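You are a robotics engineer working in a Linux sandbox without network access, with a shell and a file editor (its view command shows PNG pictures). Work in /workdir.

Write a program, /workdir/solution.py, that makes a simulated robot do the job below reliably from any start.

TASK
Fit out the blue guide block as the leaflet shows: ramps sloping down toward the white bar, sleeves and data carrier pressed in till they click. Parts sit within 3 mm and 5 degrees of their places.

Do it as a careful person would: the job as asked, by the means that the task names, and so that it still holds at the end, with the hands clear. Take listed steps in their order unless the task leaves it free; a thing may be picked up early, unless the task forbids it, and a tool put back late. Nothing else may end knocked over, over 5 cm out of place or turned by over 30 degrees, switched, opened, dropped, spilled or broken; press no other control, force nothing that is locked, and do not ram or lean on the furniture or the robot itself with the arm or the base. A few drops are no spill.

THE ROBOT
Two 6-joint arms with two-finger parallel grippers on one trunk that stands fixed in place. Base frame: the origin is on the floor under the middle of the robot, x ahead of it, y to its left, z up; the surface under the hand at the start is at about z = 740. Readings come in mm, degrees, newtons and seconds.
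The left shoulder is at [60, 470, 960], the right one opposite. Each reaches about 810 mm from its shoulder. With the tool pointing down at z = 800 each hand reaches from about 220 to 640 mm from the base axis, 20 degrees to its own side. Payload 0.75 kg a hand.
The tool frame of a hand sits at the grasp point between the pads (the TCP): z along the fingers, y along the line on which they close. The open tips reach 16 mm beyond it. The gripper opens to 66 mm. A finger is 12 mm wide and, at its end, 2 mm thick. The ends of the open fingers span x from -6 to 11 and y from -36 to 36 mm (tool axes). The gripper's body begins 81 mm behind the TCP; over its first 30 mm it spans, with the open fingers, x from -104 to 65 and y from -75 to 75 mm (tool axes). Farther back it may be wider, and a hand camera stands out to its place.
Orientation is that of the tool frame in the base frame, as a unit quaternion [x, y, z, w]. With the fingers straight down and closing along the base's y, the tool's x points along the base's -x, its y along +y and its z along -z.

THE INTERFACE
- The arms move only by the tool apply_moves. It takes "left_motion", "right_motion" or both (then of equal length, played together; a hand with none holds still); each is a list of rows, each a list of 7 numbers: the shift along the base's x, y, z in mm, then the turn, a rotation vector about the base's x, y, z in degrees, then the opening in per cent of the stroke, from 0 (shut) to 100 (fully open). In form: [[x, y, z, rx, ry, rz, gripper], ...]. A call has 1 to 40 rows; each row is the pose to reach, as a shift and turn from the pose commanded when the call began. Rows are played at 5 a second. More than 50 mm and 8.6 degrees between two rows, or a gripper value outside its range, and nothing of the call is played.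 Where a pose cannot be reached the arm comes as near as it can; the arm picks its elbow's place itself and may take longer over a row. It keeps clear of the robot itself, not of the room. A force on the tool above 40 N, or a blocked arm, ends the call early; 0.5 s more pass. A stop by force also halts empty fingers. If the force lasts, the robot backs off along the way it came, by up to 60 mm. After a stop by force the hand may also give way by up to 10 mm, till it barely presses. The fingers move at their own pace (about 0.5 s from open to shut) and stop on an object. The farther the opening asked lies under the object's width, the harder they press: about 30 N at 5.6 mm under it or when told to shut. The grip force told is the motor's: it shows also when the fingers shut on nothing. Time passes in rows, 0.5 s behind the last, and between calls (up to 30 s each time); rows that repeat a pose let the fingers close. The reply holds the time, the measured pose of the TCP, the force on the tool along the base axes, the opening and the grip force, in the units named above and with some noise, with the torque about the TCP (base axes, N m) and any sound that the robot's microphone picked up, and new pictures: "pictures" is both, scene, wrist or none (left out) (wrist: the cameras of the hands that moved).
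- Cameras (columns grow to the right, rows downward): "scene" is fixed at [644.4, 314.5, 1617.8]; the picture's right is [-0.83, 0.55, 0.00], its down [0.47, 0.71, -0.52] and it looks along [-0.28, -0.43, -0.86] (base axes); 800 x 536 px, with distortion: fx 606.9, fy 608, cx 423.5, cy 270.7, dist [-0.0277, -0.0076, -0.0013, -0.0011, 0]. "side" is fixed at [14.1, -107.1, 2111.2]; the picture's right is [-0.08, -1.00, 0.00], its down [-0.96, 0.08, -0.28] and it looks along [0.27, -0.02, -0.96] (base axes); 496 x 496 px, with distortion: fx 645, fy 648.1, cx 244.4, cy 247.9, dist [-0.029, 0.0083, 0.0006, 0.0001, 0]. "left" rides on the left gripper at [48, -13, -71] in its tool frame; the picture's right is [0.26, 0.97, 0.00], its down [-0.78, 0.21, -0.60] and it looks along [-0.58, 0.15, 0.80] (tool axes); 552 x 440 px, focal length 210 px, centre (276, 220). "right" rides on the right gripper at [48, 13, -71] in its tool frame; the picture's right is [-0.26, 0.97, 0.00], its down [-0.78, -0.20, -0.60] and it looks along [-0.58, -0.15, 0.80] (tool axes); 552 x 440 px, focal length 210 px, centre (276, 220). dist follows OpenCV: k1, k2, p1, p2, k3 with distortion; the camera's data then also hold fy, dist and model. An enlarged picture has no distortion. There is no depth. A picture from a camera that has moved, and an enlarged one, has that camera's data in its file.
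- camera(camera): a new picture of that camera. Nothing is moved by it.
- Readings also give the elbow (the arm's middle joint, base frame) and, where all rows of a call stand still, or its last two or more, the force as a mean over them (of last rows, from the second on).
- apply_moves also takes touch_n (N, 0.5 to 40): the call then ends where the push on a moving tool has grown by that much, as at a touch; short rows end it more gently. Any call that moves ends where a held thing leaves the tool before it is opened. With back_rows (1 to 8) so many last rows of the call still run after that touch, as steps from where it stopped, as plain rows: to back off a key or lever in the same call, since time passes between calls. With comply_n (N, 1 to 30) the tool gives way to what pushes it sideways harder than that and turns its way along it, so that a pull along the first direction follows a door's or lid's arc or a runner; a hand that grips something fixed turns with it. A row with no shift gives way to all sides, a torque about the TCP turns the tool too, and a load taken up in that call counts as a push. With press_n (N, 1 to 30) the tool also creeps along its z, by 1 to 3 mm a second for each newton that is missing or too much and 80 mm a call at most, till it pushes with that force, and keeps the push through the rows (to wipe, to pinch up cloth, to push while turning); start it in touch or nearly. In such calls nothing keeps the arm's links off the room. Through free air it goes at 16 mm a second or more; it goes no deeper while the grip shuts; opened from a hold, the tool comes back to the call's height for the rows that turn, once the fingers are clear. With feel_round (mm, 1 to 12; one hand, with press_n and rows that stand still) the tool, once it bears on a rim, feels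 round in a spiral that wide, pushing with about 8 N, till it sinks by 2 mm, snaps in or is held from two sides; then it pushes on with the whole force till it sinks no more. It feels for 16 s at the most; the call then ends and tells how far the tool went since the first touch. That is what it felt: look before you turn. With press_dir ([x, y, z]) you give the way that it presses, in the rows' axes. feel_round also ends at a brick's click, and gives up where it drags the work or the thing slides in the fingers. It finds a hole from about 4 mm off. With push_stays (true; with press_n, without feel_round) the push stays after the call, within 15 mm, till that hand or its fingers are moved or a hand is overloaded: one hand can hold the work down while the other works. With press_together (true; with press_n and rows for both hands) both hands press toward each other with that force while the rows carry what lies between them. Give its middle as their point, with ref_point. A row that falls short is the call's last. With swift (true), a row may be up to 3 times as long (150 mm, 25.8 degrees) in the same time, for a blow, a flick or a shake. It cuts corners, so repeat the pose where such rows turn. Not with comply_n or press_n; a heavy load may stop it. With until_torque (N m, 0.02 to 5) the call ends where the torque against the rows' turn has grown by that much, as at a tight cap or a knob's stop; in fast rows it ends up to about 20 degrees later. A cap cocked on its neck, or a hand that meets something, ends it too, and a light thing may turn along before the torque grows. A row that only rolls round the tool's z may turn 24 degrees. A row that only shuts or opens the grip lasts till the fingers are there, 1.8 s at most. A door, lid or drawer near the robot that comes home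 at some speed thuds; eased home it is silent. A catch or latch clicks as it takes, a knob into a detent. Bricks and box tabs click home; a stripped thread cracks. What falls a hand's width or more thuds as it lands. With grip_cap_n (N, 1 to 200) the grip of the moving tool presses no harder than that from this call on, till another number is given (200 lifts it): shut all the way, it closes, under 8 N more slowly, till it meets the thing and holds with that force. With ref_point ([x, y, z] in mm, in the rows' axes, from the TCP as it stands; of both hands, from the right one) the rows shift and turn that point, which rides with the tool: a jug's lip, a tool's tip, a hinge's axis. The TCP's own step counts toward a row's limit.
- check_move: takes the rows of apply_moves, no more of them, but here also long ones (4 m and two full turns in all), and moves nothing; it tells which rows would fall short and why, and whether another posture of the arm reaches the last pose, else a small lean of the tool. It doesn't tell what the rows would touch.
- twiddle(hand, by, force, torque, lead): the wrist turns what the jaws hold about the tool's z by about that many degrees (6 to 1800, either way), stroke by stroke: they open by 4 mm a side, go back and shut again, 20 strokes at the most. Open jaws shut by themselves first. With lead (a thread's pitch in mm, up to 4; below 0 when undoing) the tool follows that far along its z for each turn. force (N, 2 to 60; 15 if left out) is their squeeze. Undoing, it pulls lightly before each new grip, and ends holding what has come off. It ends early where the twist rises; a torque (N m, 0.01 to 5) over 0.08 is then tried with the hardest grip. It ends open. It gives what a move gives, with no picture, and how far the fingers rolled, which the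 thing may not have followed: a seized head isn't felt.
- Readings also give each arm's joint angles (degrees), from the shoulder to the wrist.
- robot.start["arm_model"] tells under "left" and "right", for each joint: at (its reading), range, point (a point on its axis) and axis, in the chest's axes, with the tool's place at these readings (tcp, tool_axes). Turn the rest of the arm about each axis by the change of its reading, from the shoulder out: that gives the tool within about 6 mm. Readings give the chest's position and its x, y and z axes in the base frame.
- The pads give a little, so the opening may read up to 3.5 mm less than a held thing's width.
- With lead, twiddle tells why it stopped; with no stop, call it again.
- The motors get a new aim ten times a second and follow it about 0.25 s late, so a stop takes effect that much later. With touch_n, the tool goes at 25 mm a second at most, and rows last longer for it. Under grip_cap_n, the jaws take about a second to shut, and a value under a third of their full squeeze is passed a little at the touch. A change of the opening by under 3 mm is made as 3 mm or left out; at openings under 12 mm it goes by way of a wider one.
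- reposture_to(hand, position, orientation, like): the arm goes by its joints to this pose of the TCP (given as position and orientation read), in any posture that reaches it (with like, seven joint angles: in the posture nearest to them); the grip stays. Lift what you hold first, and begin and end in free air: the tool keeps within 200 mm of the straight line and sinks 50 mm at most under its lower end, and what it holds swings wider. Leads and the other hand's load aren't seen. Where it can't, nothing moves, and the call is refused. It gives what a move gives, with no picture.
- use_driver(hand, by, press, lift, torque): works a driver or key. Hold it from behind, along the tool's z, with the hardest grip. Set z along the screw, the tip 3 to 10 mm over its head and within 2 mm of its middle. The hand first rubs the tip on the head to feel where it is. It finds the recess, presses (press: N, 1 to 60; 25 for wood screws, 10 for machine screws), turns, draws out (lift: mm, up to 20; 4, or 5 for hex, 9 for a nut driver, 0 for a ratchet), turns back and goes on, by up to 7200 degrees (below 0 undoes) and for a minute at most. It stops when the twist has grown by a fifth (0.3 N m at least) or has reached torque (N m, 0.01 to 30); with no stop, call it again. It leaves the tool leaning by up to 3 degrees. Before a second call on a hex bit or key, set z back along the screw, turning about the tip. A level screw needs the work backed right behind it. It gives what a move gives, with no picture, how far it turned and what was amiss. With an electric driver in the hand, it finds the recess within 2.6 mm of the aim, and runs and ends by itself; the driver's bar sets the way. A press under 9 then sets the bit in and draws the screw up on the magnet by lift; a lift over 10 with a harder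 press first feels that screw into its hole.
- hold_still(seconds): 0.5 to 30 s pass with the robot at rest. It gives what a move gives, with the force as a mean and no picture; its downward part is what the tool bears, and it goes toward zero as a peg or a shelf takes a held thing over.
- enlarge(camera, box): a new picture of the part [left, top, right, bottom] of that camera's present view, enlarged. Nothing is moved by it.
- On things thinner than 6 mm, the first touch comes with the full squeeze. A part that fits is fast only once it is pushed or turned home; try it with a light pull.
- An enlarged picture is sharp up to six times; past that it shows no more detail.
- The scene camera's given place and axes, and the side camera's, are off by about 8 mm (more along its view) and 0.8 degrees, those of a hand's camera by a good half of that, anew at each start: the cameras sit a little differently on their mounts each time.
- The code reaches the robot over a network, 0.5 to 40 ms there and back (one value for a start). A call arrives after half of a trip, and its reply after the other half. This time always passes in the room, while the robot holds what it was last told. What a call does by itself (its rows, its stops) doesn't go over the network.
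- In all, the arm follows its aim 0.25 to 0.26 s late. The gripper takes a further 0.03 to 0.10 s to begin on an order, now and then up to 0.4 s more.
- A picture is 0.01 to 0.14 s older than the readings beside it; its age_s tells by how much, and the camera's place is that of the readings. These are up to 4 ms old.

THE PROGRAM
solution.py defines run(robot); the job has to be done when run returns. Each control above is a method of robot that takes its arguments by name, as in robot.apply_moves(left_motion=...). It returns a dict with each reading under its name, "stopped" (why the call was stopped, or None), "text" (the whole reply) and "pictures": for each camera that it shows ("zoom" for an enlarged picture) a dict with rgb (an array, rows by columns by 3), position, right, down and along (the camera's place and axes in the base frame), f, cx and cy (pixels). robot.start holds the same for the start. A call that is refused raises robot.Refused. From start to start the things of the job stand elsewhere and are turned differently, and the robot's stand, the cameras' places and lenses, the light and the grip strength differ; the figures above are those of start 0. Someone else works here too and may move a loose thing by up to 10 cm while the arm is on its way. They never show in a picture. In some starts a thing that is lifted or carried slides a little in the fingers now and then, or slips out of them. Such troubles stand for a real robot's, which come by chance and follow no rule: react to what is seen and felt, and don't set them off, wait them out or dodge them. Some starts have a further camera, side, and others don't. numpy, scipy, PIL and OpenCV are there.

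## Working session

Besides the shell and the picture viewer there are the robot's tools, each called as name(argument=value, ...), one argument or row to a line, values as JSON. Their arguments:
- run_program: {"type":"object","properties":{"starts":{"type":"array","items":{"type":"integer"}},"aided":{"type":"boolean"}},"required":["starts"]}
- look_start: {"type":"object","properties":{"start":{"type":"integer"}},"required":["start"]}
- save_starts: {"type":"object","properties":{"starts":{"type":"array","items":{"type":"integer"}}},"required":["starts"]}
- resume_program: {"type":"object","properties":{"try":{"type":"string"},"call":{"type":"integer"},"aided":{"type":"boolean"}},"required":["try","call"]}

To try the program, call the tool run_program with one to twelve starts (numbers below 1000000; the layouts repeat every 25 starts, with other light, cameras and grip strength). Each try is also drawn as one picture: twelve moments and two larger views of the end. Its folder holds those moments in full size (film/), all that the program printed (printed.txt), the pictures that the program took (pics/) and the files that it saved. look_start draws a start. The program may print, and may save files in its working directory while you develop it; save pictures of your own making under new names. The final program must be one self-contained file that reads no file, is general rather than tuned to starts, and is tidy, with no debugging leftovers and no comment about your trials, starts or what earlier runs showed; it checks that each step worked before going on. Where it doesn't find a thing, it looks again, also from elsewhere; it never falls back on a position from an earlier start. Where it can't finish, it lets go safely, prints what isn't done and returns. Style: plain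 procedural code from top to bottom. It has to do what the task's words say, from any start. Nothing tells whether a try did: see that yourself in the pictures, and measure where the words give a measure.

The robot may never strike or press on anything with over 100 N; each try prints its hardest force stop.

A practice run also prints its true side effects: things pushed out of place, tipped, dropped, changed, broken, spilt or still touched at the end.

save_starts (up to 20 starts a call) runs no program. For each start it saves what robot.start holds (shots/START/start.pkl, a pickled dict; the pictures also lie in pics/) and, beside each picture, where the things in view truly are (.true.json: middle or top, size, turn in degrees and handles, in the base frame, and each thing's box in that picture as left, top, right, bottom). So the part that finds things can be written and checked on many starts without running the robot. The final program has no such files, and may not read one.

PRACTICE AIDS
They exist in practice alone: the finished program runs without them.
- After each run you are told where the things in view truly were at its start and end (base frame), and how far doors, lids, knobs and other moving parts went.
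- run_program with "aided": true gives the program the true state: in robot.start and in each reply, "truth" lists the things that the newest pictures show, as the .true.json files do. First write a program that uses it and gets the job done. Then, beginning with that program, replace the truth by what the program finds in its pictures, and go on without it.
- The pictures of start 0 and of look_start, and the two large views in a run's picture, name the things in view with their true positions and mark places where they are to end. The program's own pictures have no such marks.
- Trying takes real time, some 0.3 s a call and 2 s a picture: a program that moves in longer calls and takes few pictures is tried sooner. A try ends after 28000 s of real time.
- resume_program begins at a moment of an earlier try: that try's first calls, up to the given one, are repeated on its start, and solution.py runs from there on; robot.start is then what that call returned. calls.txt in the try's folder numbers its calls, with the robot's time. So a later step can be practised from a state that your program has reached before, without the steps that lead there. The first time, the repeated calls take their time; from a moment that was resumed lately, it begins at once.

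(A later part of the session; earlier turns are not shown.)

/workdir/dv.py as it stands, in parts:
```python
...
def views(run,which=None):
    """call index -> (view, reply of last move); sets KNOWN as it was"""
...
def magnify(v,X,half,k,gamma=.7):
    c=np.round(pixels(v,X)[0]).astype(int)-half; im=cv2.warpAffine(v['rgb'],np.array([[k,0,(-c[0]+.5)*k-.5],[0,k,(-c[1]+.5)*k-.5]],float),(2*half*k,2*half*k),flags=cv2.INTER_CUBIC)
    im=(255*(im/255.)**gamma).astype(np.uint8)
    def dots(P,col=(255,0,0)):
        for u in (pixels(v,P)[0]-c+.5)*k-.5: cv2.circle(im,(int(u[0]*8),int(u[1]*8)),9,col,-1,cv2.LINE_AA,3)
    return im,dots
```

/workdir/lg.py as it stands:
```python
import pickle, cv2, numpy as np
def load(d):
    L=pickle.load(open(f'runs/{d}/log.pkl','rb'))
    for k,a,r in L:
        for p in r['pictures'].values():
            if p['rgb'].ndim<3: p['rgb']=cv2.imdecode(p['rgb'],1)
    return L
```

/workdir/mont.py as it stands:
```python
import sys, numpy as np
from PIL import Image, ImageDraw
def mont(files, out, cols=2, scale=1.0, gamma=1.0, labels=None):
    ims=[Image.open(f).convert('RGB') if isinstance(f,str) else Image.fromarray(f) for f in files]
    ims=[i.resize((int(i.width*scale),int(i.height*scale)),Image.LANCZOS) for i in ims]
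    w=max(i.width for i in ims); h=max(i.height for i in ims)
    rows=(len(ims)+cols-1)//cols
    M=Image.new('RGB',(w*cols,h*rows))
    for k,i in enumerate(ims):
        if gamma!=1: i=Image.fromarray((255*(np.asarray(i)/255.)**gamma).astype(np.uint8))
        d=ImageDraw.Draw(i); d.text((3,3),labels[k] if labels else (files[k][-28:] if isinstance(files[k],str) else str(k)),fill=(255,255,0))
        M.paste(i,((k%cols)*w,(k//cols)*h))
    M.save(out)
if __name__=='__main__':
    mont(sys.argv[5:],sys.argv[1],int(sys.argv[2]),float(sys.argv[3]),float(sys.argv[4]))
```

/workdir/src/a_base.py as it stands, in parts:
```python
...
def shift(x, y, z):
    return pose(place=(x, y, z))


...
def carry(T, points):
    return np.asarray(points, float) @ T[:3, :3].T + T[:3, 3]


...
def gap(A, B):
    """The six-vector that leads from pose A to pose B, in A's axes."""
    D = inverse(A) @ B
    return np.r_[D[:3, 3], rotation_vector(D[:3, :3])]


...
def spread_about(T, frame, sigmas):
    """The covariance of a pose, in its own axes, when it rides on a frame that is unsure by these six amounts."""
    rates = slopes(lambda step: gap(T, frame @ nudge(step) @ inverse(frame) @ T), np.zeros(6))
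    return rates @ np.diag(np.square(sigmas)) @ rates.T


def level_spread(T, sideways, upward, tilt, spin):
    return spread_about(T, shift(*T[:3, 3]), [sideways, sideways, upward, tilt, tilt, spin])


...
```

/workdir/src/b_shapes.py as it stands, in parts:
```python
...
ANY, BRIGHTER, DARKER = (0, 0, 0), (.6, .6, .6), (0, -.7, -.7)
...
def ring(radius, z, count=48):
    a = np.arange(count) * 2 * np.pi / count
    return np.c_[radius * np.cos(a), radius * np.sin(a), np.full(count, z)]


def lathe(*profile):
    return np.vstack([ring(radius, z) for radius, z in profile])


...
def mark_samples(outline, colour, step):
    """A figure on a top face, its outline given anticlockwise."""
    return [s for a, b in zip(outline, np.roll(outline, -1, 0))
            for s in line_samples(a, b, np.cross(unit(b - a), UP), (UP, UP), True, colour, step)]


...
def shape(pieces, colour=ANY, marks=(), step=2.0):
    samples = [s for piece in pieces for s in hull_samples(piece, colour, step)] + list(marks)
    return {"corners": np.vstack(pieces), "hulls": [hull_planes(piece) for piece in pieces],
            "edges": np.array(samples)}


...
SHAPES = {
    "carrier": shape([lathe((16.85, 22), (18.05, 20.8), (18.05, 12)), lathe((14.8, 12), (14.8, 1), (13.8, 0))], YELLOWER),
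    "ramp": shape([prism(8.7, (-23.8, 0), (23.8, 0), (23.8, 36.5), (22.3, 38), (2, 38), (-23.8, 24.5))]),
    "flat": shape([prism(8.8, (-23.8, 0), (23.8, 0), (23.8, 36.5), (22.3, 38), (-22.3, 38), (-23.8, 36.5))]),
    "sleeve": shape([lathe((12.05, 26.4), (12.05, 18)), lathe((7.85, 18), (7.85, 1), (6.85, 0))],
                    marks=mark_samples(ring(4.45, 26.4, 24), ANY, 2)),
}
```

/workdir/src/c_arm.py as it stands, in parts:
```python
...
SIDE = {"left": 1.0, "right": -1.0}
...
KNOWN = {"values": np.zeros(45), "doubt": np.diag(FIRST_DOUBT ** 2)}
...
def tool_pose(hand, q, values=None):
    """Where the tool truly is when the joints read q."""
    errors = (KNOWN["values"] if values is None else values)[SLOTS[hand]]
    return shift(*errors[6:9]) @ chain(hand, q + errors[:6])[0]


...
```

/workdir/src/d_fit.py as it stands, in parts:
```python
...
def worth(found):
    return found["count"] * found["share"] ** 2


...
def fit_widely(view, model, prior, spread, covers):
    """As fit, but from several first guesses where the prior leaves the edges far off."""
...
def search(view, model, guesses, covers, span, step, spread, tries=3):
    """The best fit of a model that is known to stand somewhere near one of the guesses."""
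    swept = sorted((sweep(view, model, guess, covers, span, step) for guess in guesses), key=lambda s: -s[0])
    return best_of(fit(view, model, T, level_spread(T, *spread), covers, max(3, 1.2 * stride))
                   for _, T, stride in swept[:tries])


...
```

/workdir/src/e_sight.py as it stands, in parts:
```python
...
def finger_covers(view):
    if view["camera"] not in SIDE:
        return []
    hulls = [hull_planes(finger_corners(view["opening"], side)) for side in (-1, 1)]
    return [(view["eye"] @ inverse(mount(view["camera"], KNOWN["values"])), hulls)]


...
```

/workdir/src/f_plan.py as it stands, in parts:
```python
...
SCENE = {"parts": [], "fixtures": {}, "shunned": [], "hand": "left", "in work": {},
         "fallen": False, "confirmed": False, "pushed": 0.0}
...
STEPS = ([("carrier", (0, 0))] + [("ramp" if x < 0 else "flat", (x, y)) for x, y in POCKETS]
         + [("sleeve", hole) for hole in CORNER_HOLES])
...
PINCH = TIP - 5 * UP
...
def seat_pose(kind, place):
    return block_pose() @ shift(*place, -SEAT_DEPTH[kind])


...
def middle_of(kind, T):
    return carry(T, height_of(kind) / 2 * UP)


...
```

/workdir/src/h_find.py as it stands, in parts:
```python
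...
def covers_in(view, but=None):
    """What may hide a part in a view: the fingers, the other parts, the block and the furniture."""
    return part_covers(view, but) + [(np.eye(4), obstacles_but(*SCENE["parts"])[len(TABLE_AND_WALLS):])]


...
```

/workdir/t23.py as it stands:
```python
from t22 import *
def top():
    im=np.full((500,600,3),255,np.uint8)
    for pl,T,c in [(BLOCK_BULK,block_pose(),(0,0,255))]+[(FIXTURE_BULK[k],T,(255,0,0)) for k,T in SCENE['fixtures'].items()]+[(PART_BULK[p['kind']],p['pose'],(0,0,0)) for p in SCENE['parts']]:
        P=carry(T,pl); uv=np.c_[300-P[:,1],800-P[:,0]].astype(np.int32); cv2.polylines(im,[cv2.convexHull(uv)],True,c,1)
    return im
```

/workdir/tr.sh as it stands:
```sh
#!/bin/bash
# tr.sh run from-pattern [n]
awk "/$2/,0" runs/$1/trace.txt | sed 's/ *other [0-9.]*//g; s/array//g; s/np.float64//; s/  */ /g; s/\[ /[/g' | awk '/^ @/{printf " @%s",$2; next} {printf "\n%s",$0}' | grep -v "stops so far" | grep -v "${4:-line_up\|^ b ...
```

```bash
cd /workdir; ./tr.sh 016_start3 "STEP sleeve .160, -68" 48 "xxx" 150; cd runs/016_start3; python ../../mont.py ../../my/a.png 3 0.8 1 dbg_333_sleeve.jpg dbg_343_sleeve.jpg dbg_351_sleeve.jpg dbg_364_sleeve.jpg dbg_389_found.jpg dbg_395_sleeve.jpg
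```

```text
STEP sleeve (160, -68) 326
 take right 0.9 0.2 [600.09 -262.42 738.65] tilt 7 cam 0.13 24.0 0 [19.8 54.28 58.63 4.54 58.61 150.22]
 block 62 (([0.06, 0.85, 0.09]), ([0.01, 0.4 , -0.64, 0.08, -0.03, -0.02]), 0.55, 64)
 measure sleeve [-1.05 2.59 -3.74 0.8 1.71 -0.01] 0.89 77 [0.57 -0.02] True @333
 line_up 0 [-0.52 0.11 -0.38] 0.32
 sink -16.3 [-1.39 -0.67 -1.7 ] [4.4 0.6 4.4]
 width 22.7
 put 0 [160. -68. -12.5]
 measure sleeve [0.33 0.69 3.84 0.25 -0.38 -0. ] 0.93 81 [0.4 -0. ] True @343
 block 131 (([-0.69, -1.39, -0.02]), ([-0.14, 0.01, 1.57, 0.14, 0.01, 0.03]), 0.76, 100)
 line_up 0 [-0.12 0.2 -0.17] 0.32
 sink -11.2 [-0.82 -1.03 -3.59] [3.8 1.5 14.4]
 wiggle 1.5 [-0.87 -0.97 -3.71] [2.9 0.5 10.5]
 wiggle 2.5 [-0.76 -0.95 -3.63] [2.3 1.1 9.6]
 wiggle 4 [-0.09 -1.07 -3.42] [-2. -2.4 7.9]
 BLOCKED
 put 0 [160. -68. -12.5]
 measure sleeve [0.1 0.04 1.2 0.4 -0.38 -0. ] 0.91 78 [0.4 -0.01] True @351
 block 171 (([-0.36, -1.05, -0.02]), ([-0.11, 0.26, 2.17, 0.24, 0. , 0.03]), 0.71, 106)
 line_up 0 [-0.46 0.89 0.23] 0.3
 line_up 1 [0.11 -0.1 -0.75] 0.24
 sink -11.7 [-0.83 -0.62 -3.87] [5.7 2.4 12.3]
 wiggle 1.5 [-0.87 -0.47 -3.65] [5.1 1.5 11. ]
 wiggle 2.5 [-0.9 -0.78 -3.31] [5.1 2.2 11.3]
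 wiggle 4 [-0.64 -0.89 -3.05] [-2.1 -3.1 7.6]
 sink -8.5 [-3.16 -0.88 -7.61] [2.7 -1.4 18.7]
 block 203 (([0.29, -4.41, -0.08]), ([-0.38, 0.05, 4.42, 0.48, 0.11, 0.1 ]), 0.81, 171)
 measure sleeve [0.78 0.43 -2.22 -3.41 6.04 -0.06] 0.39 34 [0.93 0.81] False @364
Setback: the sleeve is not seen in its place
 block 200 (([-0.29, -0.52, 0.07]), ([-0.38, 1.14, 4. , 0.52, 0.11, 0.03]), 0.85, 166)
 measure sleeve [0.79 1.06 -1.45 -0.72 3.8 -0.01] 0.38 31 [0.88 0.8 ] False @376
 found scene sleeve [372.71 110.24 837.1 ] [-0. 0.01 1. ] 0 0.68 82 @389
 take right 2.5 1.0 [372.71 110.31 823.6 ] tilt 23 cam 0.39 24.0 0 [64.64 57.65 37.99 -9.35 61.71 -150.88]
 block 119 (([1.49, -0.03, 0.07]), ([0.37, 0.05, -0.3 , 0. , -0.04, 0. ]), 0.59, 69)
 measure sleeve [-6.76 -9.94 -14.59 4.8 -1.21 0.05] 0.95 24 [0.67 -0.03] True @395
Setback: the sleeve lies otherwise than it seemed
 take right 2.8 2.1 [550.61 -133.62 738.36] tilt 7 cam 0.13 24.0 0 [36.35 59.28 48.47 -4.38 64.63 -140. ]
 block 157 None @399
Setback: the block was not made out where it had been
 take right 2.8 2.1 [550.61 -133.62 738.36] tilt 7 cam 0.13 24.0 0 [36.33 59.31 48.43 -4.39 64.61 -140.04]
 block 155 None @407
 measure sleeve [0.62 2.32 0.91 -0.12 0.03 0.01] 0.85 78 [0.63 0. ] True @409
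 line_up 0 [-1. -1.39 -2.46] 0.52
 line_up 1 [0.52 0.25 2.13] 0.43
 sink -13.8 [-2.39 -0.88 -6.86] [-3.3 -3.8 7.8]
 sink -6.9 [-3.85 -0.4 1.58] [8.6 5. 6.4]
 width 22.3
```

View /workdir/my/a.png

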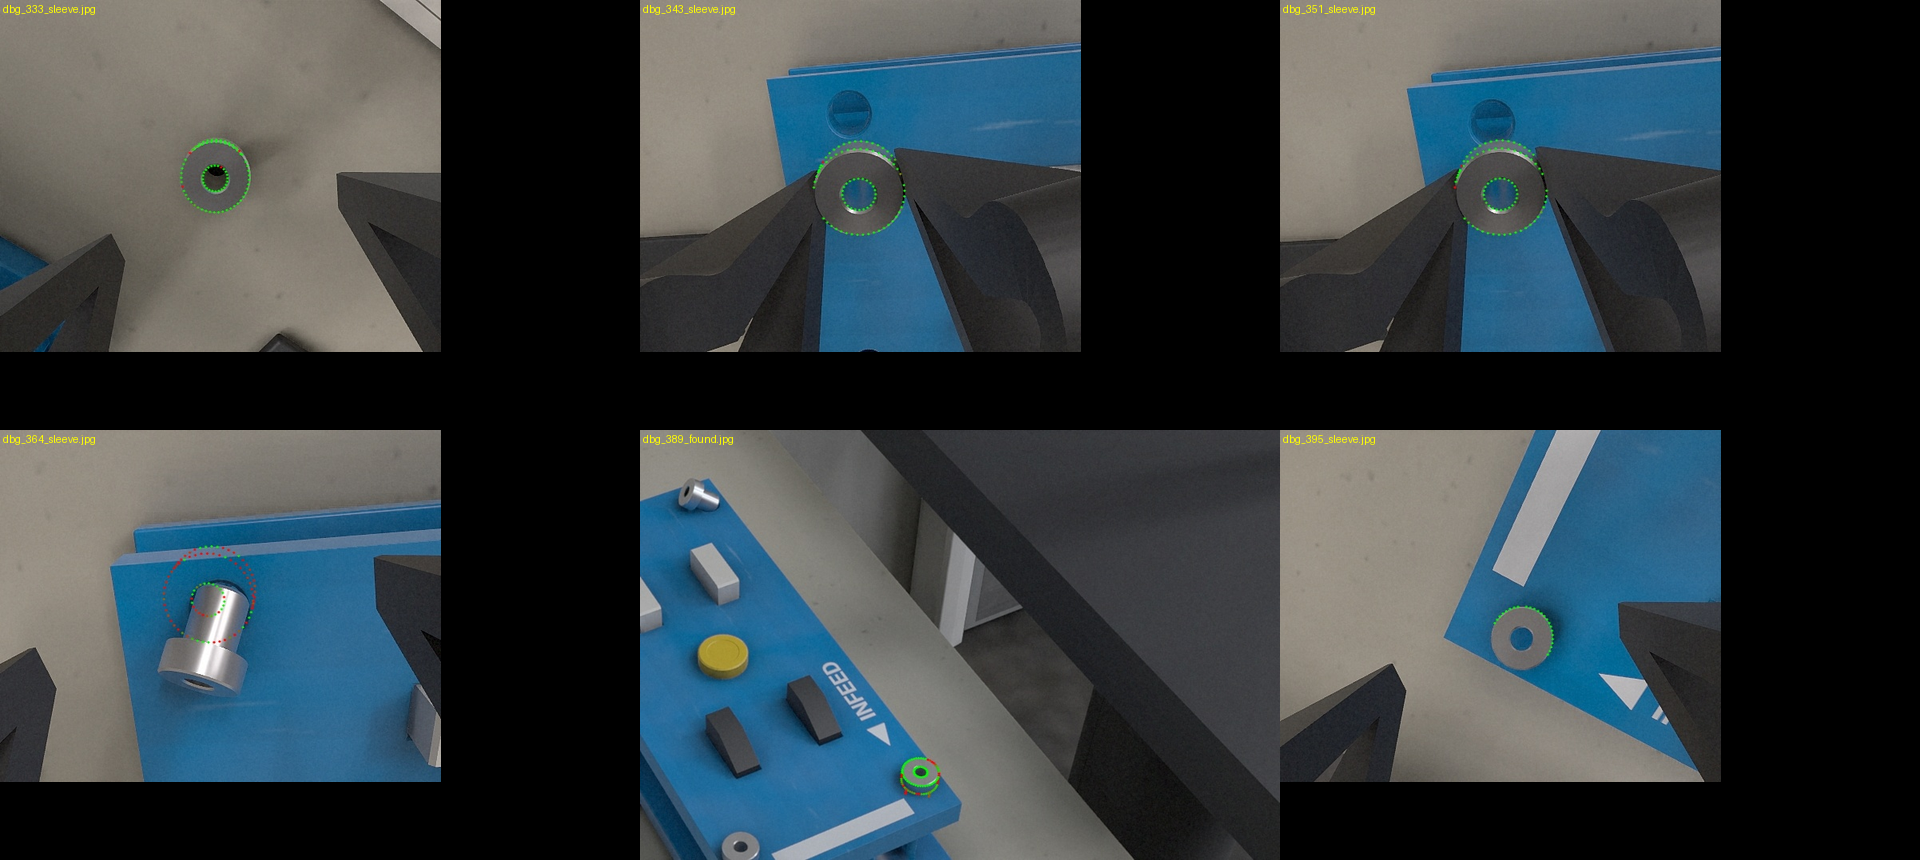

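```bash
cd /workdir; export OMP_NUM_THREADS=1; cat > t48.py <<'E'
from dv import *
L,V=views('016_start3',[333,228,269,409]); ims=[]
for i,X in ((333,[600.09,-262.42,738.65]),(228,[437.72,-440.96,740.38]),(269,[358.35,-377.78,738.64]),(409,[550.61,-133.62,738.36])):
    v=V[i]; KNOWN.update(v['known']); SCENE.update(v['scene'])
    part=min(SCENE['parts'],key=lambda p:np.linalg.norm(p['pose'][:3,3]-X)); g=part['pose']
    for sp in ((3,1.5,.5,3),(6,5,5,6),(3,.1,.1,3)):
        f=fit_widely(v,SHAPES['sleeve'],g,level_spread(g,*sp),finger_covers(v)); print(i,sp,gap(g,f['pose']),round(f['share'],2),round(f['count']),round(worth(f),1),np.sqrt(np.diag(np.linalg.inv(f['info']+np.linalg.inv(level_spread(g,*sp))))))
        if i==333:
            im,dots=magnify(v,middle_of('sleeve',f['pose']),62,5); dots(carry(f['pose'],f['dbg'][2])); ims.append(im)
cv2.imwrite('my/a.png',np.hstack(ims)[...,::-1])
E
python t48.py
```

```text
333 (3, 1.5, 0.5, 3) [ 0.64  2.66  0.36 -0.    0.1  -0.02] 0.78 70 43.1 [0.21 0.21 0.48 0.46 0.45 3.  ]
333 (6, 5, 5, 6) [-1.05  2.59 -3.74  0.8   1.71 -0.01] 0.89 77 60.0 [0.51 0.6  0.51 1.39 1.21 6.  ]
333 (3, 0.1, 0.1, 3) [ 0.63  2.64  0.02  0.    0.   -0.02] 0.79 71 44.1 [0.07 0.07 0.1  0.1  0.1  3.  ]
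228 (3, 1.5, 0.5, 3) [ 0.55  1.64 -1.3   0.38  0.18 -0.14] 0.71 93 47.7 [0.12 0.26 0.33 0.29 0.28 2.98]
228 (6, 5, 5, 6) [ 0.52  1.73 -1.33  0.58  0.24 -0.54] 0.73 96 51.8 [0.13 0.27 0.34 0.35 0.34 5.87]
228 (3, 0.1, 0.1, 3) [ 0.77  0.56 -0.08  0.05  0.03 -0.11] 0.69 93 44.8 [0.07 0.1  0.1  0.1  0.1  2.97]
269 (3, 1.5, 0.5, 3) [ 2.02  3.45  0.65  0.03  0.09 -0.2 ] 0.76 80 46.2 [0.18 0.19 0.41 0.45 0.34 2.94]
269 (6, 5, 5, 6) [ 1.97  3.67  0.66  0.54  0.2  -0.42] 0.76 79 45.9 [0.22 0.43 0.43 1.04 0.49 5.78]
269 (3, 0.1, 0.1, 3) [ 2.22  3.49  0.03  0.    0.01 -0.23] 0.77 81 48.8 [0.07 0.07 0.1  0.1  0.1  2.94]
409 (3, 1.5, 0.5, 3) [ 0.62  2.32  0.91 -0.12  0.03  0.01] 0.85 78 56.8 [0.22 0.21 0.46 0.46 0.45 3.  ]
409 (6, 5, 5, 6) [ 0.52  1.95  1.07 -0.94  0.34  0.  ] 0.84 76 52.9 [0.47 0.58 0.48 1.34 1.1  6.  ]
409 (3, 0.1, 0.1, 3) [ 0.48  2.46  0.04 -0.   -0.    0.01] 0.84 77 54.5 [0.07 0.07 0.1  0.1  0.1  3.  ]
```

View /workdir/my/a.png

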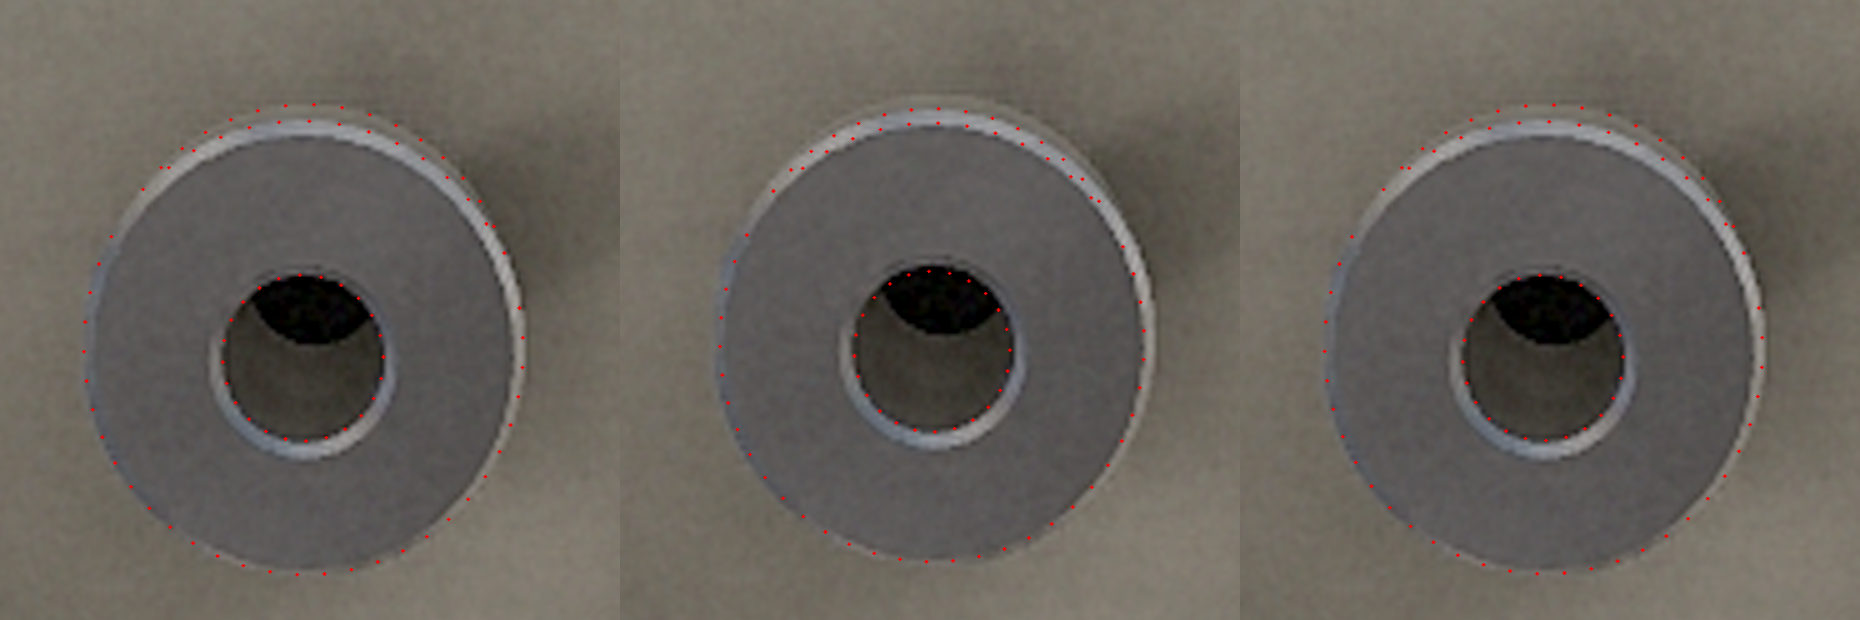

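```bash
cd /workdir; export OMP_NUM_THREADS=1; cat > ev.py <<'E'
from dv import *
import re
def cases(run,kind):
    """(type,index) of the measures of a run"""
    out=[]; typ='seat'; T=open(f'/workdir/runs/{run}/trace.txt').read().split('\n'); snapd=False
    for n,l in enumerate(T):
        if l.startswith('   take'): typ='pick'; snapd=False
        if l.startswith('   put'): typ='hand'
        if 'heard: snap' in l: snapd=True
        m=re.search(r'measure (\w+) .*(True|False)',l)
        if m:
            i=int(T[n+1].split()[1])
            if m.group(1)==kind: out.append((typ if typ!='seat' or not snapd else 'home',i,m.group(2)=='True'))
            typ='seat'
    return out
def prepare(run,kind):
    C=cases(run,kind); L,V=views(run,[i for _,i,_ in C]); out=[]
    for typ,i,ok in C:
        v=V[i]; KNOWN.update(v['known']); SCENE.update(v['scene'])
        if v['camera'] not in SIDE or not ok: continue
        tool=tool_pose(v['camera'],v['joints']); ps=[p for p in SCENE['parts'] if p['kind']==kind]
        if typ=='hand':
            part=[p for p in ps if 'held' in p and np.array_equal(p['held'],SCENE['in work'].get('held'))][0]; g=tool@part['held']; pinch=tool@shift(*PINCH)
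            sp=[spread_about(g,pinch,[1,.6,1,.4,.7,.4]),spread_about(g,pinch,[4,1,4,4,10,5])]
        else:
            part=min(ps,key=lambda p:np.linalg.norm(p['pose'][:3,3]-carry(tool,(0,0,50)))); g=part['pose'].copy()
            if typ=='pick':
                if g[2,2]<.98: continue
                sp=[level_spread(g,3,1.5,.5,3),level_spread(g,6,5,5,6)]
            else:
                place=min([p for k,p in STEPS if k==kind],key=lambda p:np.linalg.norm(seat_pose(kind,p)[:3,3]-g[:3,3])); g=seat_pose(kind,place)
                sp=[level_spread(g,.5,1.5,1,1),level_spread(g,1,6,4,2)]
        out.append((run,typ,i,v,g,sp,covers_in(v,part)))
    return out
E
cat > t49.py <<'E'
from ev import *
D=[c for r in (0,12,6,3,9) for c in prepare(f'016_start{r}','sleeve')]+prepare('015_start1','sleeve')
stem=lathe((7.85, 18), (7.85, 1), (6.85, 0))
M={'old':SHAPES['sleeve'],
 'both':shape([lathe((12.05,26.3),(12.05,18)),stem],marks=mark_samples(ring(4.45,26.3,24),ANY,2)+mark_samples(ring(11.3,27,36),ANY,2)),
 'all':shape([lathe((12.05,26.3),(12.05,18)),stem],marks=mark_samples(ring(4.45,26.3,24),ANY,2)+mark_samples(ring(11.3,27,36),ANY,2)+mark_samples(ring(5.2,27,24),ANY,2))}
for name,m in M.items():
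    R={}
    for run,typ,i,v,g,sp,cov in D:
        a,b=[fit_widely(v,m,g,s,cov) for s in sp]; f=b if worth(b)>1.2*worth(a) else a
        R.setdefault(typ,[]).append([*[gap(g,x['pose'])[2] for x in (a,b,f)],np.linalg.norm(gap(a['pose'],b['pose'])[:3]),np.linalg.norm(gap(g,f['pose'])[3:5]),f['share'],worth(b)/worth(a)])
    for typ,r in R.items():
        r=np.array(r); print(name,typ,len(r),'median z',np.median(r[:,:3],0),'rms',r[:,:3].std(0),'a-b',np.percentile(r[:,3],[50,90]),'tilt',np.percentile(r[:,4],[50,90]),'share',np.percentile(r[:,5],[5,50]),'wide wins',(r[:,6]>1.2).sum())
E
python t49.py
```

```text
Traceback (most recent call last):
  File "/workdir/t49.py", line 2, in <module>
    D=[c for r in (0,12,6,3,9) for c in prepare(f'016_start{r}','sleeve')]+prepare('015_start1','sleeve')
                                                                           ~~~~~~~^^^^^^^^^^^^^^^^^^^^^^^
  File "/workdir/ev.py", line 23, in prepare
    part=[p for p in ps if 'held' in p and np.array_equal(p['held'],SCENE['in work'].get('held'))][0]; g=tool@part['held']; pinch=tool@shift(*PINCH)
         ~~~~~~~~~~~~~~~~~~~~~~~~~~~~~~~~~~~~~~~~~~~~~~~~~~~~~~~~~~~~~~~~~~~~~~~~~~~~~~~~~~~~~~~~~^^^
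IndexError: list index out of range
```

```bash
cd /workdir; export OMP_NUM_THREADS=1; sed -i "s/+prepare('015_start1','sleeve')//" t49.py; python t49.py
```

```text
old pick 24 median z [0.43 0.23 0.18] rms [1.35 3.38 3.31] a-b [0.24 3.35] tilt [0.41 0.76] share [0.73 0.81] wide wins 2
old hand 37 median z [0.29 0.45 0.35] rms [0.77 0.81 0.76] a-b [0.1  2.01] tilt [0.39 5.04] share [0.65 0.84] wide wins 6
old seat 37 median z [0.9  0.71 0.82] rms [0.71 1.91 1.91] a-b [0.31 4.58] tilt [0.56 7.25] share [0.78 0.91] wide wins 9
old home 17 median z [-0.35 -0.25 -0.35] rms [0.49 0.51 0.51] a-b [0.34 1.07] tilt [0.38 3.38] share [0.84 0.9 ] wide wins 2
both pick 24 median z [0.95 1.03 0.95] rms [1.29 3.02 2.97] a-b [0.23 0.46] tilt [0.5  0.74] share [0.72 0.76] wide wins 1
both hand 37 median z [0.71 0.81 0.71] rms [0.94 1.17 1.1 ] a-b [0.11 1.95] tilt [0.38 5.27] share [0.69 0.83] wide wins 6
both seat 37 median z [1.16 1.03 1.16] rms [0.65 1.62 1.6 ] a-b [0.27 3.55] tilt [0.56 6.69] share [0.59 0.79] wide wins 9
both home 17 median z [0.2  0.31 0.2 ] rms [0.39 0.34 0.38] a-b [0.16 0.56] tilt [0.42 3.09] share [0.75 0.77] wide wins 1
all pick 24 median z [0.89 0.96 0.89] rms [1.29 3.22 3.2 ] a-b [0.18 0.62] tilt [0.44 0.64] share [0.7  0.77] wide wins 2
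all hand 37 median z [0.63 0.69 0.64] rms [0.94 1.24 1.18] a-b [0.1  1.77] tilt [0.39 5.12] share [0.68 0.82] wide wins 7
all seat 37 median z [0.95 0.99 1.08] rms [0.63 1.35 1.32] a-b [0.18 4.03] tilt [0.44 6.88] share [0.6  0.75] wide wins 9
all home 17 median z [0.1  0.21 0.11] rms [0.37 0.31 0.37] a-b [0.16 0.59] tilt [0.42 3.01] share [0.73 0.79] wide wins 1
```

```bash
cd /workdir; export OMP_NUM_THREADS=1; python - <<'E'
p='src/b_shapes.py'
s=open(p).read()
s=s.replace('''shape([lathe((12.05, 26.4), (12.05, 18)), lathe((7.85, 18), (7.85, 1), (6.85, 0))],
                    marks=mark_samples(ring(4.45, 26.4, 24), ANY, 2)),''','''shape([lathe((12.05, 26.3), (12.05, 18)), lathe((7.85, 18), (7.85, 1), (6.85, 0))],
                    marks=[s for figure in (ring(11.3, 27, 36), ring(5.2, 27, 16), ring(4.45, 26.3, 24))
                           for s in mark_samples(figure, ANY, 2)]),''')
open(p,'w').write(s)
E
cat > t50.py <<'E'
from ev import *
D=[c for r in (0,12,6,3,9) for c in prepare(f'016_start{r}','sleeve')]; m=SHAPES['sleeve']; ims=[]
for run,typ,i,v,g,sp,cov in D:
    a,b=[fit_widely(v,m,g,s,cov) for s in sp]
    if worth(b)>1.2*worth(a): print(run,typ,i,gap(g,a['pose']),round(a['share'],2),gap(g,b['pose']),round(b['share'],2))
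E
python t50.py; cat t33.py t34.py
```

```text
016_start0 hand 467 [ 0.17 -0.06  1.67  0.11  1.81 -0.  ] 0.62 [-1.8  -0.21  1.16 -0.41  5.46 -0.05] 0.76
016_start0 seat 521 [ 0.08 -0.22  0.75  0.13  0.01 -0.01] 0.19 [-0.34  1.03 -4.34 -7.47 -1.89  0.03] 0.64
016_start0 seat 537 [ 0.02 -0.3   2.1   0.76  0.16 -0.  ] 0.2 [ 0.15  1.96 -1.3  -7.05 -2.05  0.05] 0.61
016_start0 seat 551 [ 0.33 -0.51  1.46  0.79  0.53  0.01] 0.21 [ 0.22  2.32 -1.56 -6.31 -1.81 -0.06] 0.63
016_start0 seat 564 [-0.02 -0.2   1.51  0.2  -0.23  0.  ] 0.18 [ 0.15  1.98 -1.8  -6.64 -1.75  0.07] 0.66
016_start0 seat 578 [-0.17 -0.23  1.07  0.42  0.02 -0.01] 0.23 [ 0.38  2.12 -1.35 -6.83 -1.98 -0.  ] 0.63
016_start6 seat 415 [-0.16 -0.04 -0.61  0.18 -0.4   0.  ] 0.15 [-0.23 -4.32  1.87  1.3   0.1  -0.01] 0.86
016_start6 hand 429 [-0.12  0.55 -0.73  0.11  0.69  0.  ] 0.65 [-1.9   0.35 -0.35 -0.38  5.07  0.83] 0.86
016_start6 hand 480 [-0.21  0.12  0.94  0.57  1.06 -0.  ] 0.58 [-2.07  1.04  1.15  3.23  5.93 -0.31] 0.8
016_start6 seat 492 [-0.12  1.67  0.87 -2.49  0.03 -0.  ] 0.72 [-0.08  2.7   1.82 -0.81  0.13  0.  ] 0.74
016_start3 pick 395 [-2.18  1.14 -0.19 -0.06 -0.02 -0.  ] 0.21 [ -6.59 -10.66 -12.79   3.57  -1.61   0.02] 0.66
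016_start3 hand 434 [-0.13  0.41  0.11 -0.11 -0.24 -0.01] 0.25 [ -0.98   1.3   -2.81  -0.   -14.13  -1.68] 0.39
016_start3 hand 439 [-0.46 -0.01 -0.46  0.32 -0.56  0.01] 0.39 [ 5.26 -0.03  4.05  1.07 -4.83  0.89] 0.42
016_start3 seat 491 [-0.27 -0.05  1.77 -1.   -0.05 -0.01] 0.3 [-0.54 -0.07  2.4  -7.59 -0.01  0.02] 0.39
016_start9 hand 333 [ 0.29 -0.18  1.61 -0.32 -2.33  0.  ] 0.72 [ 1.7   0.1   1.36  0.42 -5.1  -0.71] 0.84
016_start9 seat 342 [ 0.41 -0.01  0.32  0.01  0.84  0.01] 0.2 [-0.7  -2.9   1.64  3.49  1.05 -0.06] 0.8
016_start9 home 354 [ 0.46 -0.29 -0.1   0.42  0.73  0.01] 0.17 [-0.46 -2.89  0.55  4.13  0.57 -0.02] 0.79
016_start9 hand 468 [ 0.27 -0.61 -0.1   0.46 -1.32 -0.  ] 0.81 [ 0.29 -0.6  -0.04  0.56 -1.65 -0.08] 0.87
from t23 import *
import sys,os
FALLEN=int(os.environ.get('F',0))
def trueparts(i):
    TH=truth(i%25); b=[t for t in TH if t['name']=='guide block'][0]; off=shift(*(block_pose()[:2,3]-b['centre'][:2]),0)
    return [(NAMES[t['name']],off@pose(turn('z',t['yaw']),[*t['centre'][:2],t['foot_top_z'][0]])) for t in TH if t['name'] in NAMES]
def evaluate(run):
    i=int(run.split('start')[1]); L,V=views(run); SCENE.update(pickle.load(open(f'runs/{run}/scene.pkl','rb'))); SCENE['parts']=[]; SCENE['fallen']=bool(FALLEN); R=[]; S=None
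    for k,v in V.items():
        if k<40: continue
        KNOWN.update(v['known']); TP=trueparts(i)
        if L[k][0]=='camera': v['eye']=camera_pose(v); S=sites_in(v,740); continue
        if S is None or not len(S) or (k+1 in V and L[k+1][0]=='camera' and v['f']<1300 and v['camera'] not in SIDE): continue
        m=in_picture(v,S+15*UP,70)
        for site in S[m]:
            t0=time.time(); p=identify(v,site,list(SHAPES),30); kind,f=(p['kind'],p['fit']) if p else ('flat',dict(no_fit(np.eye(4)),shade=(0,0))); c=middle_of(kind,f['pose'])
            tk,T=min(TP,key=lambda p:np.linalg.norm(p[1][:2,3]-site[:2])); d0=np.linalg.norm(T[:2,3]-site[:2])
            tk2,T2=min(TP,key=lambda p:np.linalg.norm(p[1][:2,3]-c[:2])); d=np.linalg.norm(T2[:2,3]-c[:2]); dy=(heading(f['pose'][:,0])-heading(T2[:,0])+180)%360-180
            ok=d<14 and tk2==kind and f['pose'][2,2]>.9 and (kind in ROUND or abs(dy)<10 or (kind=='flat' and abs(dy)>170))
            R.append(dict(run=run,k=k,cam=v['camera'],site=site,near=(tk,d0),kind=kind,ok=ok,d=d,dy=dy,f=f,t=time.time()-t0,tk=tk2))
        S=S[~m]
    return R
if __name__=='__main__':
    R=[r for run in sys.argv[1:] for r in evaluate(run)]; pickle.dump(R,open('my/R.pkl','wb'))
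    print(len(R),np.mean([r['t'] for r in R]))
import pickle,numpy as np
np.set_printoptions(precision=2,suppress=True,linewidth=200)
R=pickle.load(open('my/R.pkl','rb'))
for k in('carrier','ramp','flat','sleeve'):
    A=np.array([[r['f']['share'],r['f']['count'],r['f']['shade'][0],r['d']] for r in R if r['ok'] and r['kind']==k]); print('OK',k,len(A),np.percentile(A,[0,10,50,90,100],axis=0).T.tolist().__repr__()[:0],*np.percentile(A,[0,10,50,100],axis=0).T)
print('wrong with high share')
for r in sorted([r for r in R if not r['ok'] and r['f']['count']],key=lambda r:-r['f']['share'])[:32]: print(r['run'][4:],r['k'],r['cam'],r['site'][:2],r['kind'],r['f']['pose'][2,2].round(1),'true',r['tk'],round(r['d']),round(r['dy']),'share',r['f']['share'].round(2),round(r['f']['count']),round(float(r['f']['shade'][0]),2))
print('missed',sum(1 for r in R if not r['ok'] and r['near'][1]<25),'of',sum(r['near'][1]<25 for r in R))
for r in R:
    if not r['f']['count'] and r['near'][1]<25: print('  ',r['run'][4:],r['k'],r['cam'],r['near'][0],r['site'][:2],end=';')
```

```bash
cd /workdir; for s in 12 9 6; do echo "== $s"; grep -n "Setback\|room\|slid\|pushed\|BLOCKED\|STEP\|left the tool\|found.*@\|thud" runs/016_start$s/trace.txt | sed 's/np.float64//g; s/  */ /g' | cut -c1-130 | tr '\n' ';' | sed 's/STEP/\nSTEP/g'; echo; done; grep -h "   take" runs/016_start*/trace.txt | awk '{for(i=1;i<=NF;i++) if($i=="cam") print $(i+2),$(i+3)}' | sort | uniq -c
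```

```text
== 12
19:
STEP carrier (0, 0) 51;51:
STEP ramp (-78, -32) 92;75:
STEP ramp (-78, 32) 121;107:
STEP flat (78, -32) 163;139:
STEP flat (78, 32) 207;141: room {0: (40.0), 10: (40.3), 20: (14.4), 30: (4.8), 40: (4.6)};142: slide right 40.0 93 3 5 [38.19 41.37 71.73 -0.44 61.53 -1.89];145: slid [30.27 3.92 0.61] [21.8 7.3 5.6];146: pushed 29.55503502504953 [ 3.48 -29.56 0. 0. 0. -3.58];148: room {0: (13.8), -30: (40.8), -20: (40.5), -10: (40.3), 10: (3.6)};149: slide right 10.44496497495047 93 3 5 [39.72 36.24 81.32 -0.42 57.07 -1.91];152: slid [2.45 1.22 1.11] [22.3 12.7 6.1];153: pushed 31.671882169382485 [ 1.27 -2.12 0. 0. 0. -0.36];155: room {0: (13.7), -32: (40.8), -22: (40.6), -12: (40.3), -2: (13.9), 8: (3.4)};156: slide right 8.328117830617515 93 3 5 [39.74 35.78 82.18 -0.4 56.68 -1.94];159: slid [-0.18 0.2 2.32] [22.1 12.9 4. ];160: pushed 31.985761973686362 [-0.55 -0.31 0. 0. 0. -0.09];162: room {0: (13.7), -32: (40.8), -22: (40.6), -12: (40.3), -2: (14.3), 8: (3.4)};163: slide right 8.014238026313638 93 3 5 [39.78 35.83 82.08 -0.39 56.72 -1.96];166: slid [ 0.28 -0.17 0.71] [23. 12.4 6.9];167: pushed 32.34081890251418 [-0.45 -0.36 0. 0. 0. 0.11];169: room {0: (13.5), -32: (40.8), -22: (40.6), -12: (40.3), -2: (14.2), 8: (3.5)};170: slide right 7.6591810974858205 93 3 5 [39.84 35.92 81.94 -0.38 56.79 -1.98];173: slid [ 0.04 -0.33 1.87] [20.9 10.7 6.6];174: pushed 33.445922885987144 [ 1.58 -1.11 0. 0. 0. -0.01];217:
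STEP sleeve (-160, -68) 312;246:
STEP sleeve (-160, 68) 350;276:
STEP sleeve (160, -68) 388;281:Setback: the sleeve is not where it was;314:
STEP sleeve (160, 68) 587;322:Setback: the fingers have missed the sleeve;327:Setback: the sleeve is not where it was;
== 9
19:
STEP carrier (0, 0) 49;62:
STEP ramp (-78, -32) 105;82:
STEP ramp (-78, 32) 133;103:
STEP flat (78, -32) 159;125: # 190 apply_moves stopped in row 1 (right hand): the held thing left the tool; the commanded pose is now the measured one ['s;126:Setback: the right arm was stopped: stopped in row 1 (right hand): the held thing left the tool; the commanded pose is now the;162:
STEP flat (78, 32) 248;200:
STEP sleeve (-160, -68) 301;204:Setback: the block was not made out where it had been;228: BLOCKED;248:
STEP sleeve (-160, 68) 355;279:
STEP sleeve (160, -68) 397;284:Setback: the sleeve is not where it was;318:
STEP sleeve (160, 68) 455;
== 6
19:
STEP carrier (0, 0) 42;48:
STEP ramp (-78, -32) 81;52:Setback: the block was not made out where it had been;73:
STEP ramp (-78, 32) 114;107:
STEP flat (78, -32) 162;142:
STEP flat (78, 32) 211;175:
STEP sleeve (-160, -68) 259;207:
STEP sleeve (-160, 68) 301;252:
STEP sleeve (160, -68) 361;271: BLOCKED;282: BLOCKED;293: BLOCKED;307:Setback: the sleeve does not stand right in its place;338:
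STEP sleeve (160, 68) 454;358: BLOCKED;
      1 17.0 -7
     44 17.0 0
      1 17.0 7
      1 24.0 -7
     35 24.0 0
      1 24.0 7
      7 36.0 0
      4 47.0 -15
      1 47.0 -7
      3 47.0 0
```

```bash
cd /workdir; ./tr.sh 016_start12 "STEP sleeve .160, -68" 40 "line_up\|^ push\|^ sink" 150; echo;  ./tr.sh 016_start9 "STEP sleeve .160, -68" 10 "line_up" 150; ./tr.sh 016_start9 "STEP flat .78, -32" 34 "line_up\|^ block" 150
```

```text
STEP sleeve (160, -68) 388
 take right 0.8 0.2 [599.42 -308.76 741.4 ] tilt 0 cam -0.0 24.0 0 [17.08 55.41 55.32 -0.23 68.97 144.32]
 block 32 (([0. , 0.08, -0.01]), ([0. , 0.06, -0.2 , 0.02, -0.01, -0. ]), 0.75, 29)
 measure sleeve [5.41 6.23 -4.01 -1.03 0.63 0.03] 0.07 6 [1.03 -0.07] False @393
Setback: the sleeve is not where it was
 found side sleeve [685.47 -362.75 751.52] [-0.99 0. 0.14] -117 0.55 48 @548
 take right 0.8 0.1 [292.18 -442.87 741.17] tilt 7 cam 0.13 24.0 0 [9.81 12.9 139.8 -4.69 34.07 -18.86]
 block 122 (([0.32, -0.17, 0.13]), ([0.14, -0.17, -0.42, 0.01, -0.03, 0.03]), 0.83, 106)
 measure sleeve [-0.1 -0.27 -1.95 0.13 0.05 0.04] 0.76 72 [0.63 0.01] True @553
 width 22.4
 put 0 [160. -68. -12.5]
 measure sleeve [0.44 -0.15 0.07 0.03 -0.19 0. ] 0.87 82 [0.43 0.07] True @561
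 block 237 (([0.05, -0.43, 0.02]), ([-0.25, -0.05, 0.84, 0.03, 0.1 , 0.01]), 0.92, 218)
 block 362 (([-1.4 , -0.43, -0.24]), ([-0.21, 0.2 , 0.72, 0.12, -0.03, 0.01]), 0.94, 317)
 measure sleeve [0.8 0.67 -0.01 -1.35 0.86 -0. ] 0.93 73 [0.6 0.01] True @573
 press right 0.14 0 [43.74 0.38 133.91 -0.34 45.33 -31.84]
 # 581 apply_moves None ['heard: snap']
 block 388 (([-1.72, -0.13, -0.09]), ([0.11, 0.36, -0.02, 0.18, -0.19, 0.02]), 0.88, 303)
 measure sleeve [1.51 0.94 -1.6 -1.61 2.41 0.01] 0.93 73 [0.66 0. ] True @586
STEP sleeve (160, 68) 587
 take right 6.0 3.4 [691.81 -350.99 749.6 ] tilt 44 cam -0.7 24.0 -7 [-1.35 57.85 65.06 55.71 44.09 -96.23]
 block 0 None
 measure sleeve [-3.08 -8.8 3.71 0.4 0.55 0.03] 0.38 38 [0.79 -0.04] True @591
 width 8.0
Setback: the fingers have missed the sleeve
 take right 6.4 3.1 [682.52 -349.65 753.14] tilt 37 cam 0.61 24.0 0 [-0.74 58.21 60.75 43.48 50.39 89.66]
 block 32 (([0.01, 0.66, 0.15]), ([0. , 0.22, -0.48, 0.05, -0.01, -0. ]), 0.6, 24)
 measure sleeve [-5.43 7.95 -4.86 -5.21 0.1 0.38] 0.34 45 [0.74 -0.02] False @604
Setback: the sleeve is not where it was
 block 70 (([0.41, 1.37, -0.03]), ([0.23, 0.1 , -1.31, -0.07, -0.09, -0.03]), 0.84, 58)
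 measure sleeve [0.29 -0.36 -3.8 0.61 0.58 0. ] 0.26 18 [0.74 0.7 ] False @620
 found right sleeve [691.68 -362.27 749.92] [-0.97 -0. 0.25] 148 0.78 77 @690
 take right 5.5 3.0 [702.85 -369.04 746.51] tilt 38 cam -0.61 24.0 7 [18.5 55.51 66.72 -44.45 35.86 71.44]
 block 0 None
 measure sleeve [0.94 1.03 2.64 1.67 0.25 -0.42] 0.8 83 [0.86 0.02] True @695
 width 22.4
 put 0 [160. 68. -12.5]
 measure sleeve [-0.04 0.35 0.02 0.1 -0.19 -0. ] 0.93 60 [0.64 -0.01] True @704
 block 60 (([1.12, -0.77, 0.12]), ([0.21, -0.17, -0.27, -0. , -0.02, 0.03]), 0.85, 56)


STEP sleeve (160, -68) 397
 take right 0.8 0.2 [321.11 -366.44 740.58] tilt 0 cam -0.0 24.0 0 [20.75 14.71 135.52 3.09 28.36 0.8 ]
 block 136 (([-1.81, -0.33, -0.14]), ([-0.72, -0.34, 0.16, -0.01, 0.05, 0.07]), 0.67, 60)
 measure sleeve [-5.23 -7.66 -0.09 1.8 0.29 0.09] 0.03 3 [1.04 -0.13] False @402
Setback: the sleeve is not where it was
 block 242 (([2.16, 0.12, 0.4 ]), ([0.53, 0.1 , -0.52, -0. , -0.03, -0.03]), 0.53, 147)
 measure sleeve [0.12 -0.33 -2.62 0.82 0.29 -0. ] 0.15 16 [0.88 0.67] False @416
 found right sleeve [367.63 -286.12 752.21] [0.01 0. 1. ] -1 0.83 88 @418
 take right 1.9 1.1 [367.73 -286.11 738.71] tilt 8 cam -0.14 24.0 0 [30.22 20.96 124.8 2.22 25.1 0.52]

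STEP flat (78, -32) 159
 take left 3.1 0.0 [403.04 257.16 736.89] tilt 1 cam -0.01 17.0 0 [-32.94 29.02 107.16 1.9 43.3 123.2 ]
 measure flat [-0.79 0.97 2.83 0.68 0.22 -0.14] 0.96 93 [1.27 -0.05] True @163
 sink -20.8 [-0.03 -0.48 0.31] [1.5 -0.3 4.5]
 width 16.4
 put 3 [-132. -32. 0.]
 measure flat [0.12 0.08 0.17 0.35 -0.09 -0.18] 0.97 83 [0.82 -0.07] True @171
 sink -4.4 [-0.35 0.97 -1.06] [1.1 -2.8 5. ]
 take right 0.1 0.1 [338.67 34.11 825.25] tilt 0 cam 0.0 17.0 0 [60.53 52.88 42.56 2.96 83.21 -139.34]
 measure flat [-0.3 -0.27 -0.21 -2.09 0.67 -0.01] 0.98 54 [1.38 -0.08] True @184
 sink -22.4 [1.21 0.17 0.39] [1.1 1.5 4.4]
 width 16.4
 put 0 [78. -32. -15.]
 # 190 apply_moves stopped in row 1 (right hand): the held thing left the tool; the commanded pose is now the measured one ['stopped in row 1 (right h
Setback: the right arm was stopped: stopped in row 1 (right hand): the held thing left the tool; the commanded pose is now the measured one
 found right flat [333.7 53.12 835.24] [-0. 1. 0.02] -162 0.89 103 @198
 take left 11.3 3.3 [339.55 35.05 834.83] tilt 29 cam -0.48 47.0 0 [-53.39 21.81 108.62 -20.99 22.27 38.51]
 measure flat [0.06 -1.33 0.67 0.25 0.5 0.02] 0.98 88 [1.13 -0.05] True @205
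 sink -20.3 [-1.01 0.32 -0.07] [2.1 -2.3 4.4]
 width 46.2
 put 6 [-132. -32. 0.]
 measure flat [0.22 -1.48 -2.57 -1.75 -0.09 -0.19] 0.94 99 [1.63 -0.06] True @214
 sink -5.2 [-0.85 0.98 -0.3 ] [1. 0.3 5.2]
 take right 0.1 0.1 [339.06 34.03 824.95] tilt 0 cam 0.0 17.0 0 [60.56 53.46 41.49 2.99 83.71 -109.14]
 measure flat [0.5 -0.39 -0.52 1.11 -0.03 0.35] 0.94 52 [1.32 -0.08] True @227
 sink -21.3 [0.79 -0.61 -0.58] [4. 6.9 5.3]
 width 16.4
 put 0 [78. -32. -15.]
 measure flat [0.03 -0.16 0.52 -1.22 0.26 -0.33] 0.96 92 [0.78 -0.1 ] True @236
 sink -11.2 [0.44 -1.04 0.4 ] [2.8 2.9 5.2]
 sink -7.6 [0.34 -1.17 -0.7 ] [1. 1.2 5.5]
 measure flat [-0.17 0. -0.15 0.06 -0.34 -0.16] 0.97 69 [1.32 -0.09] True @247
STEP flat (78, 32) 248
```

```bash
cd /workdir/runs/016_start12; ls | grep -v dbg; python ../../mont.py ../../my/a.png 3 0.7 1 dbg_393_sleeve.jpg dbg_548_found.jpg dbg_591_sleeve.jpg dbg_604_sleeve.jpg dbg_690_found.jpg dbg_695_sleeve.jpg
```

```text
calls.txt
film
film.png
log.pkl
pics
printed.txt
solution.py
trace.txt
```

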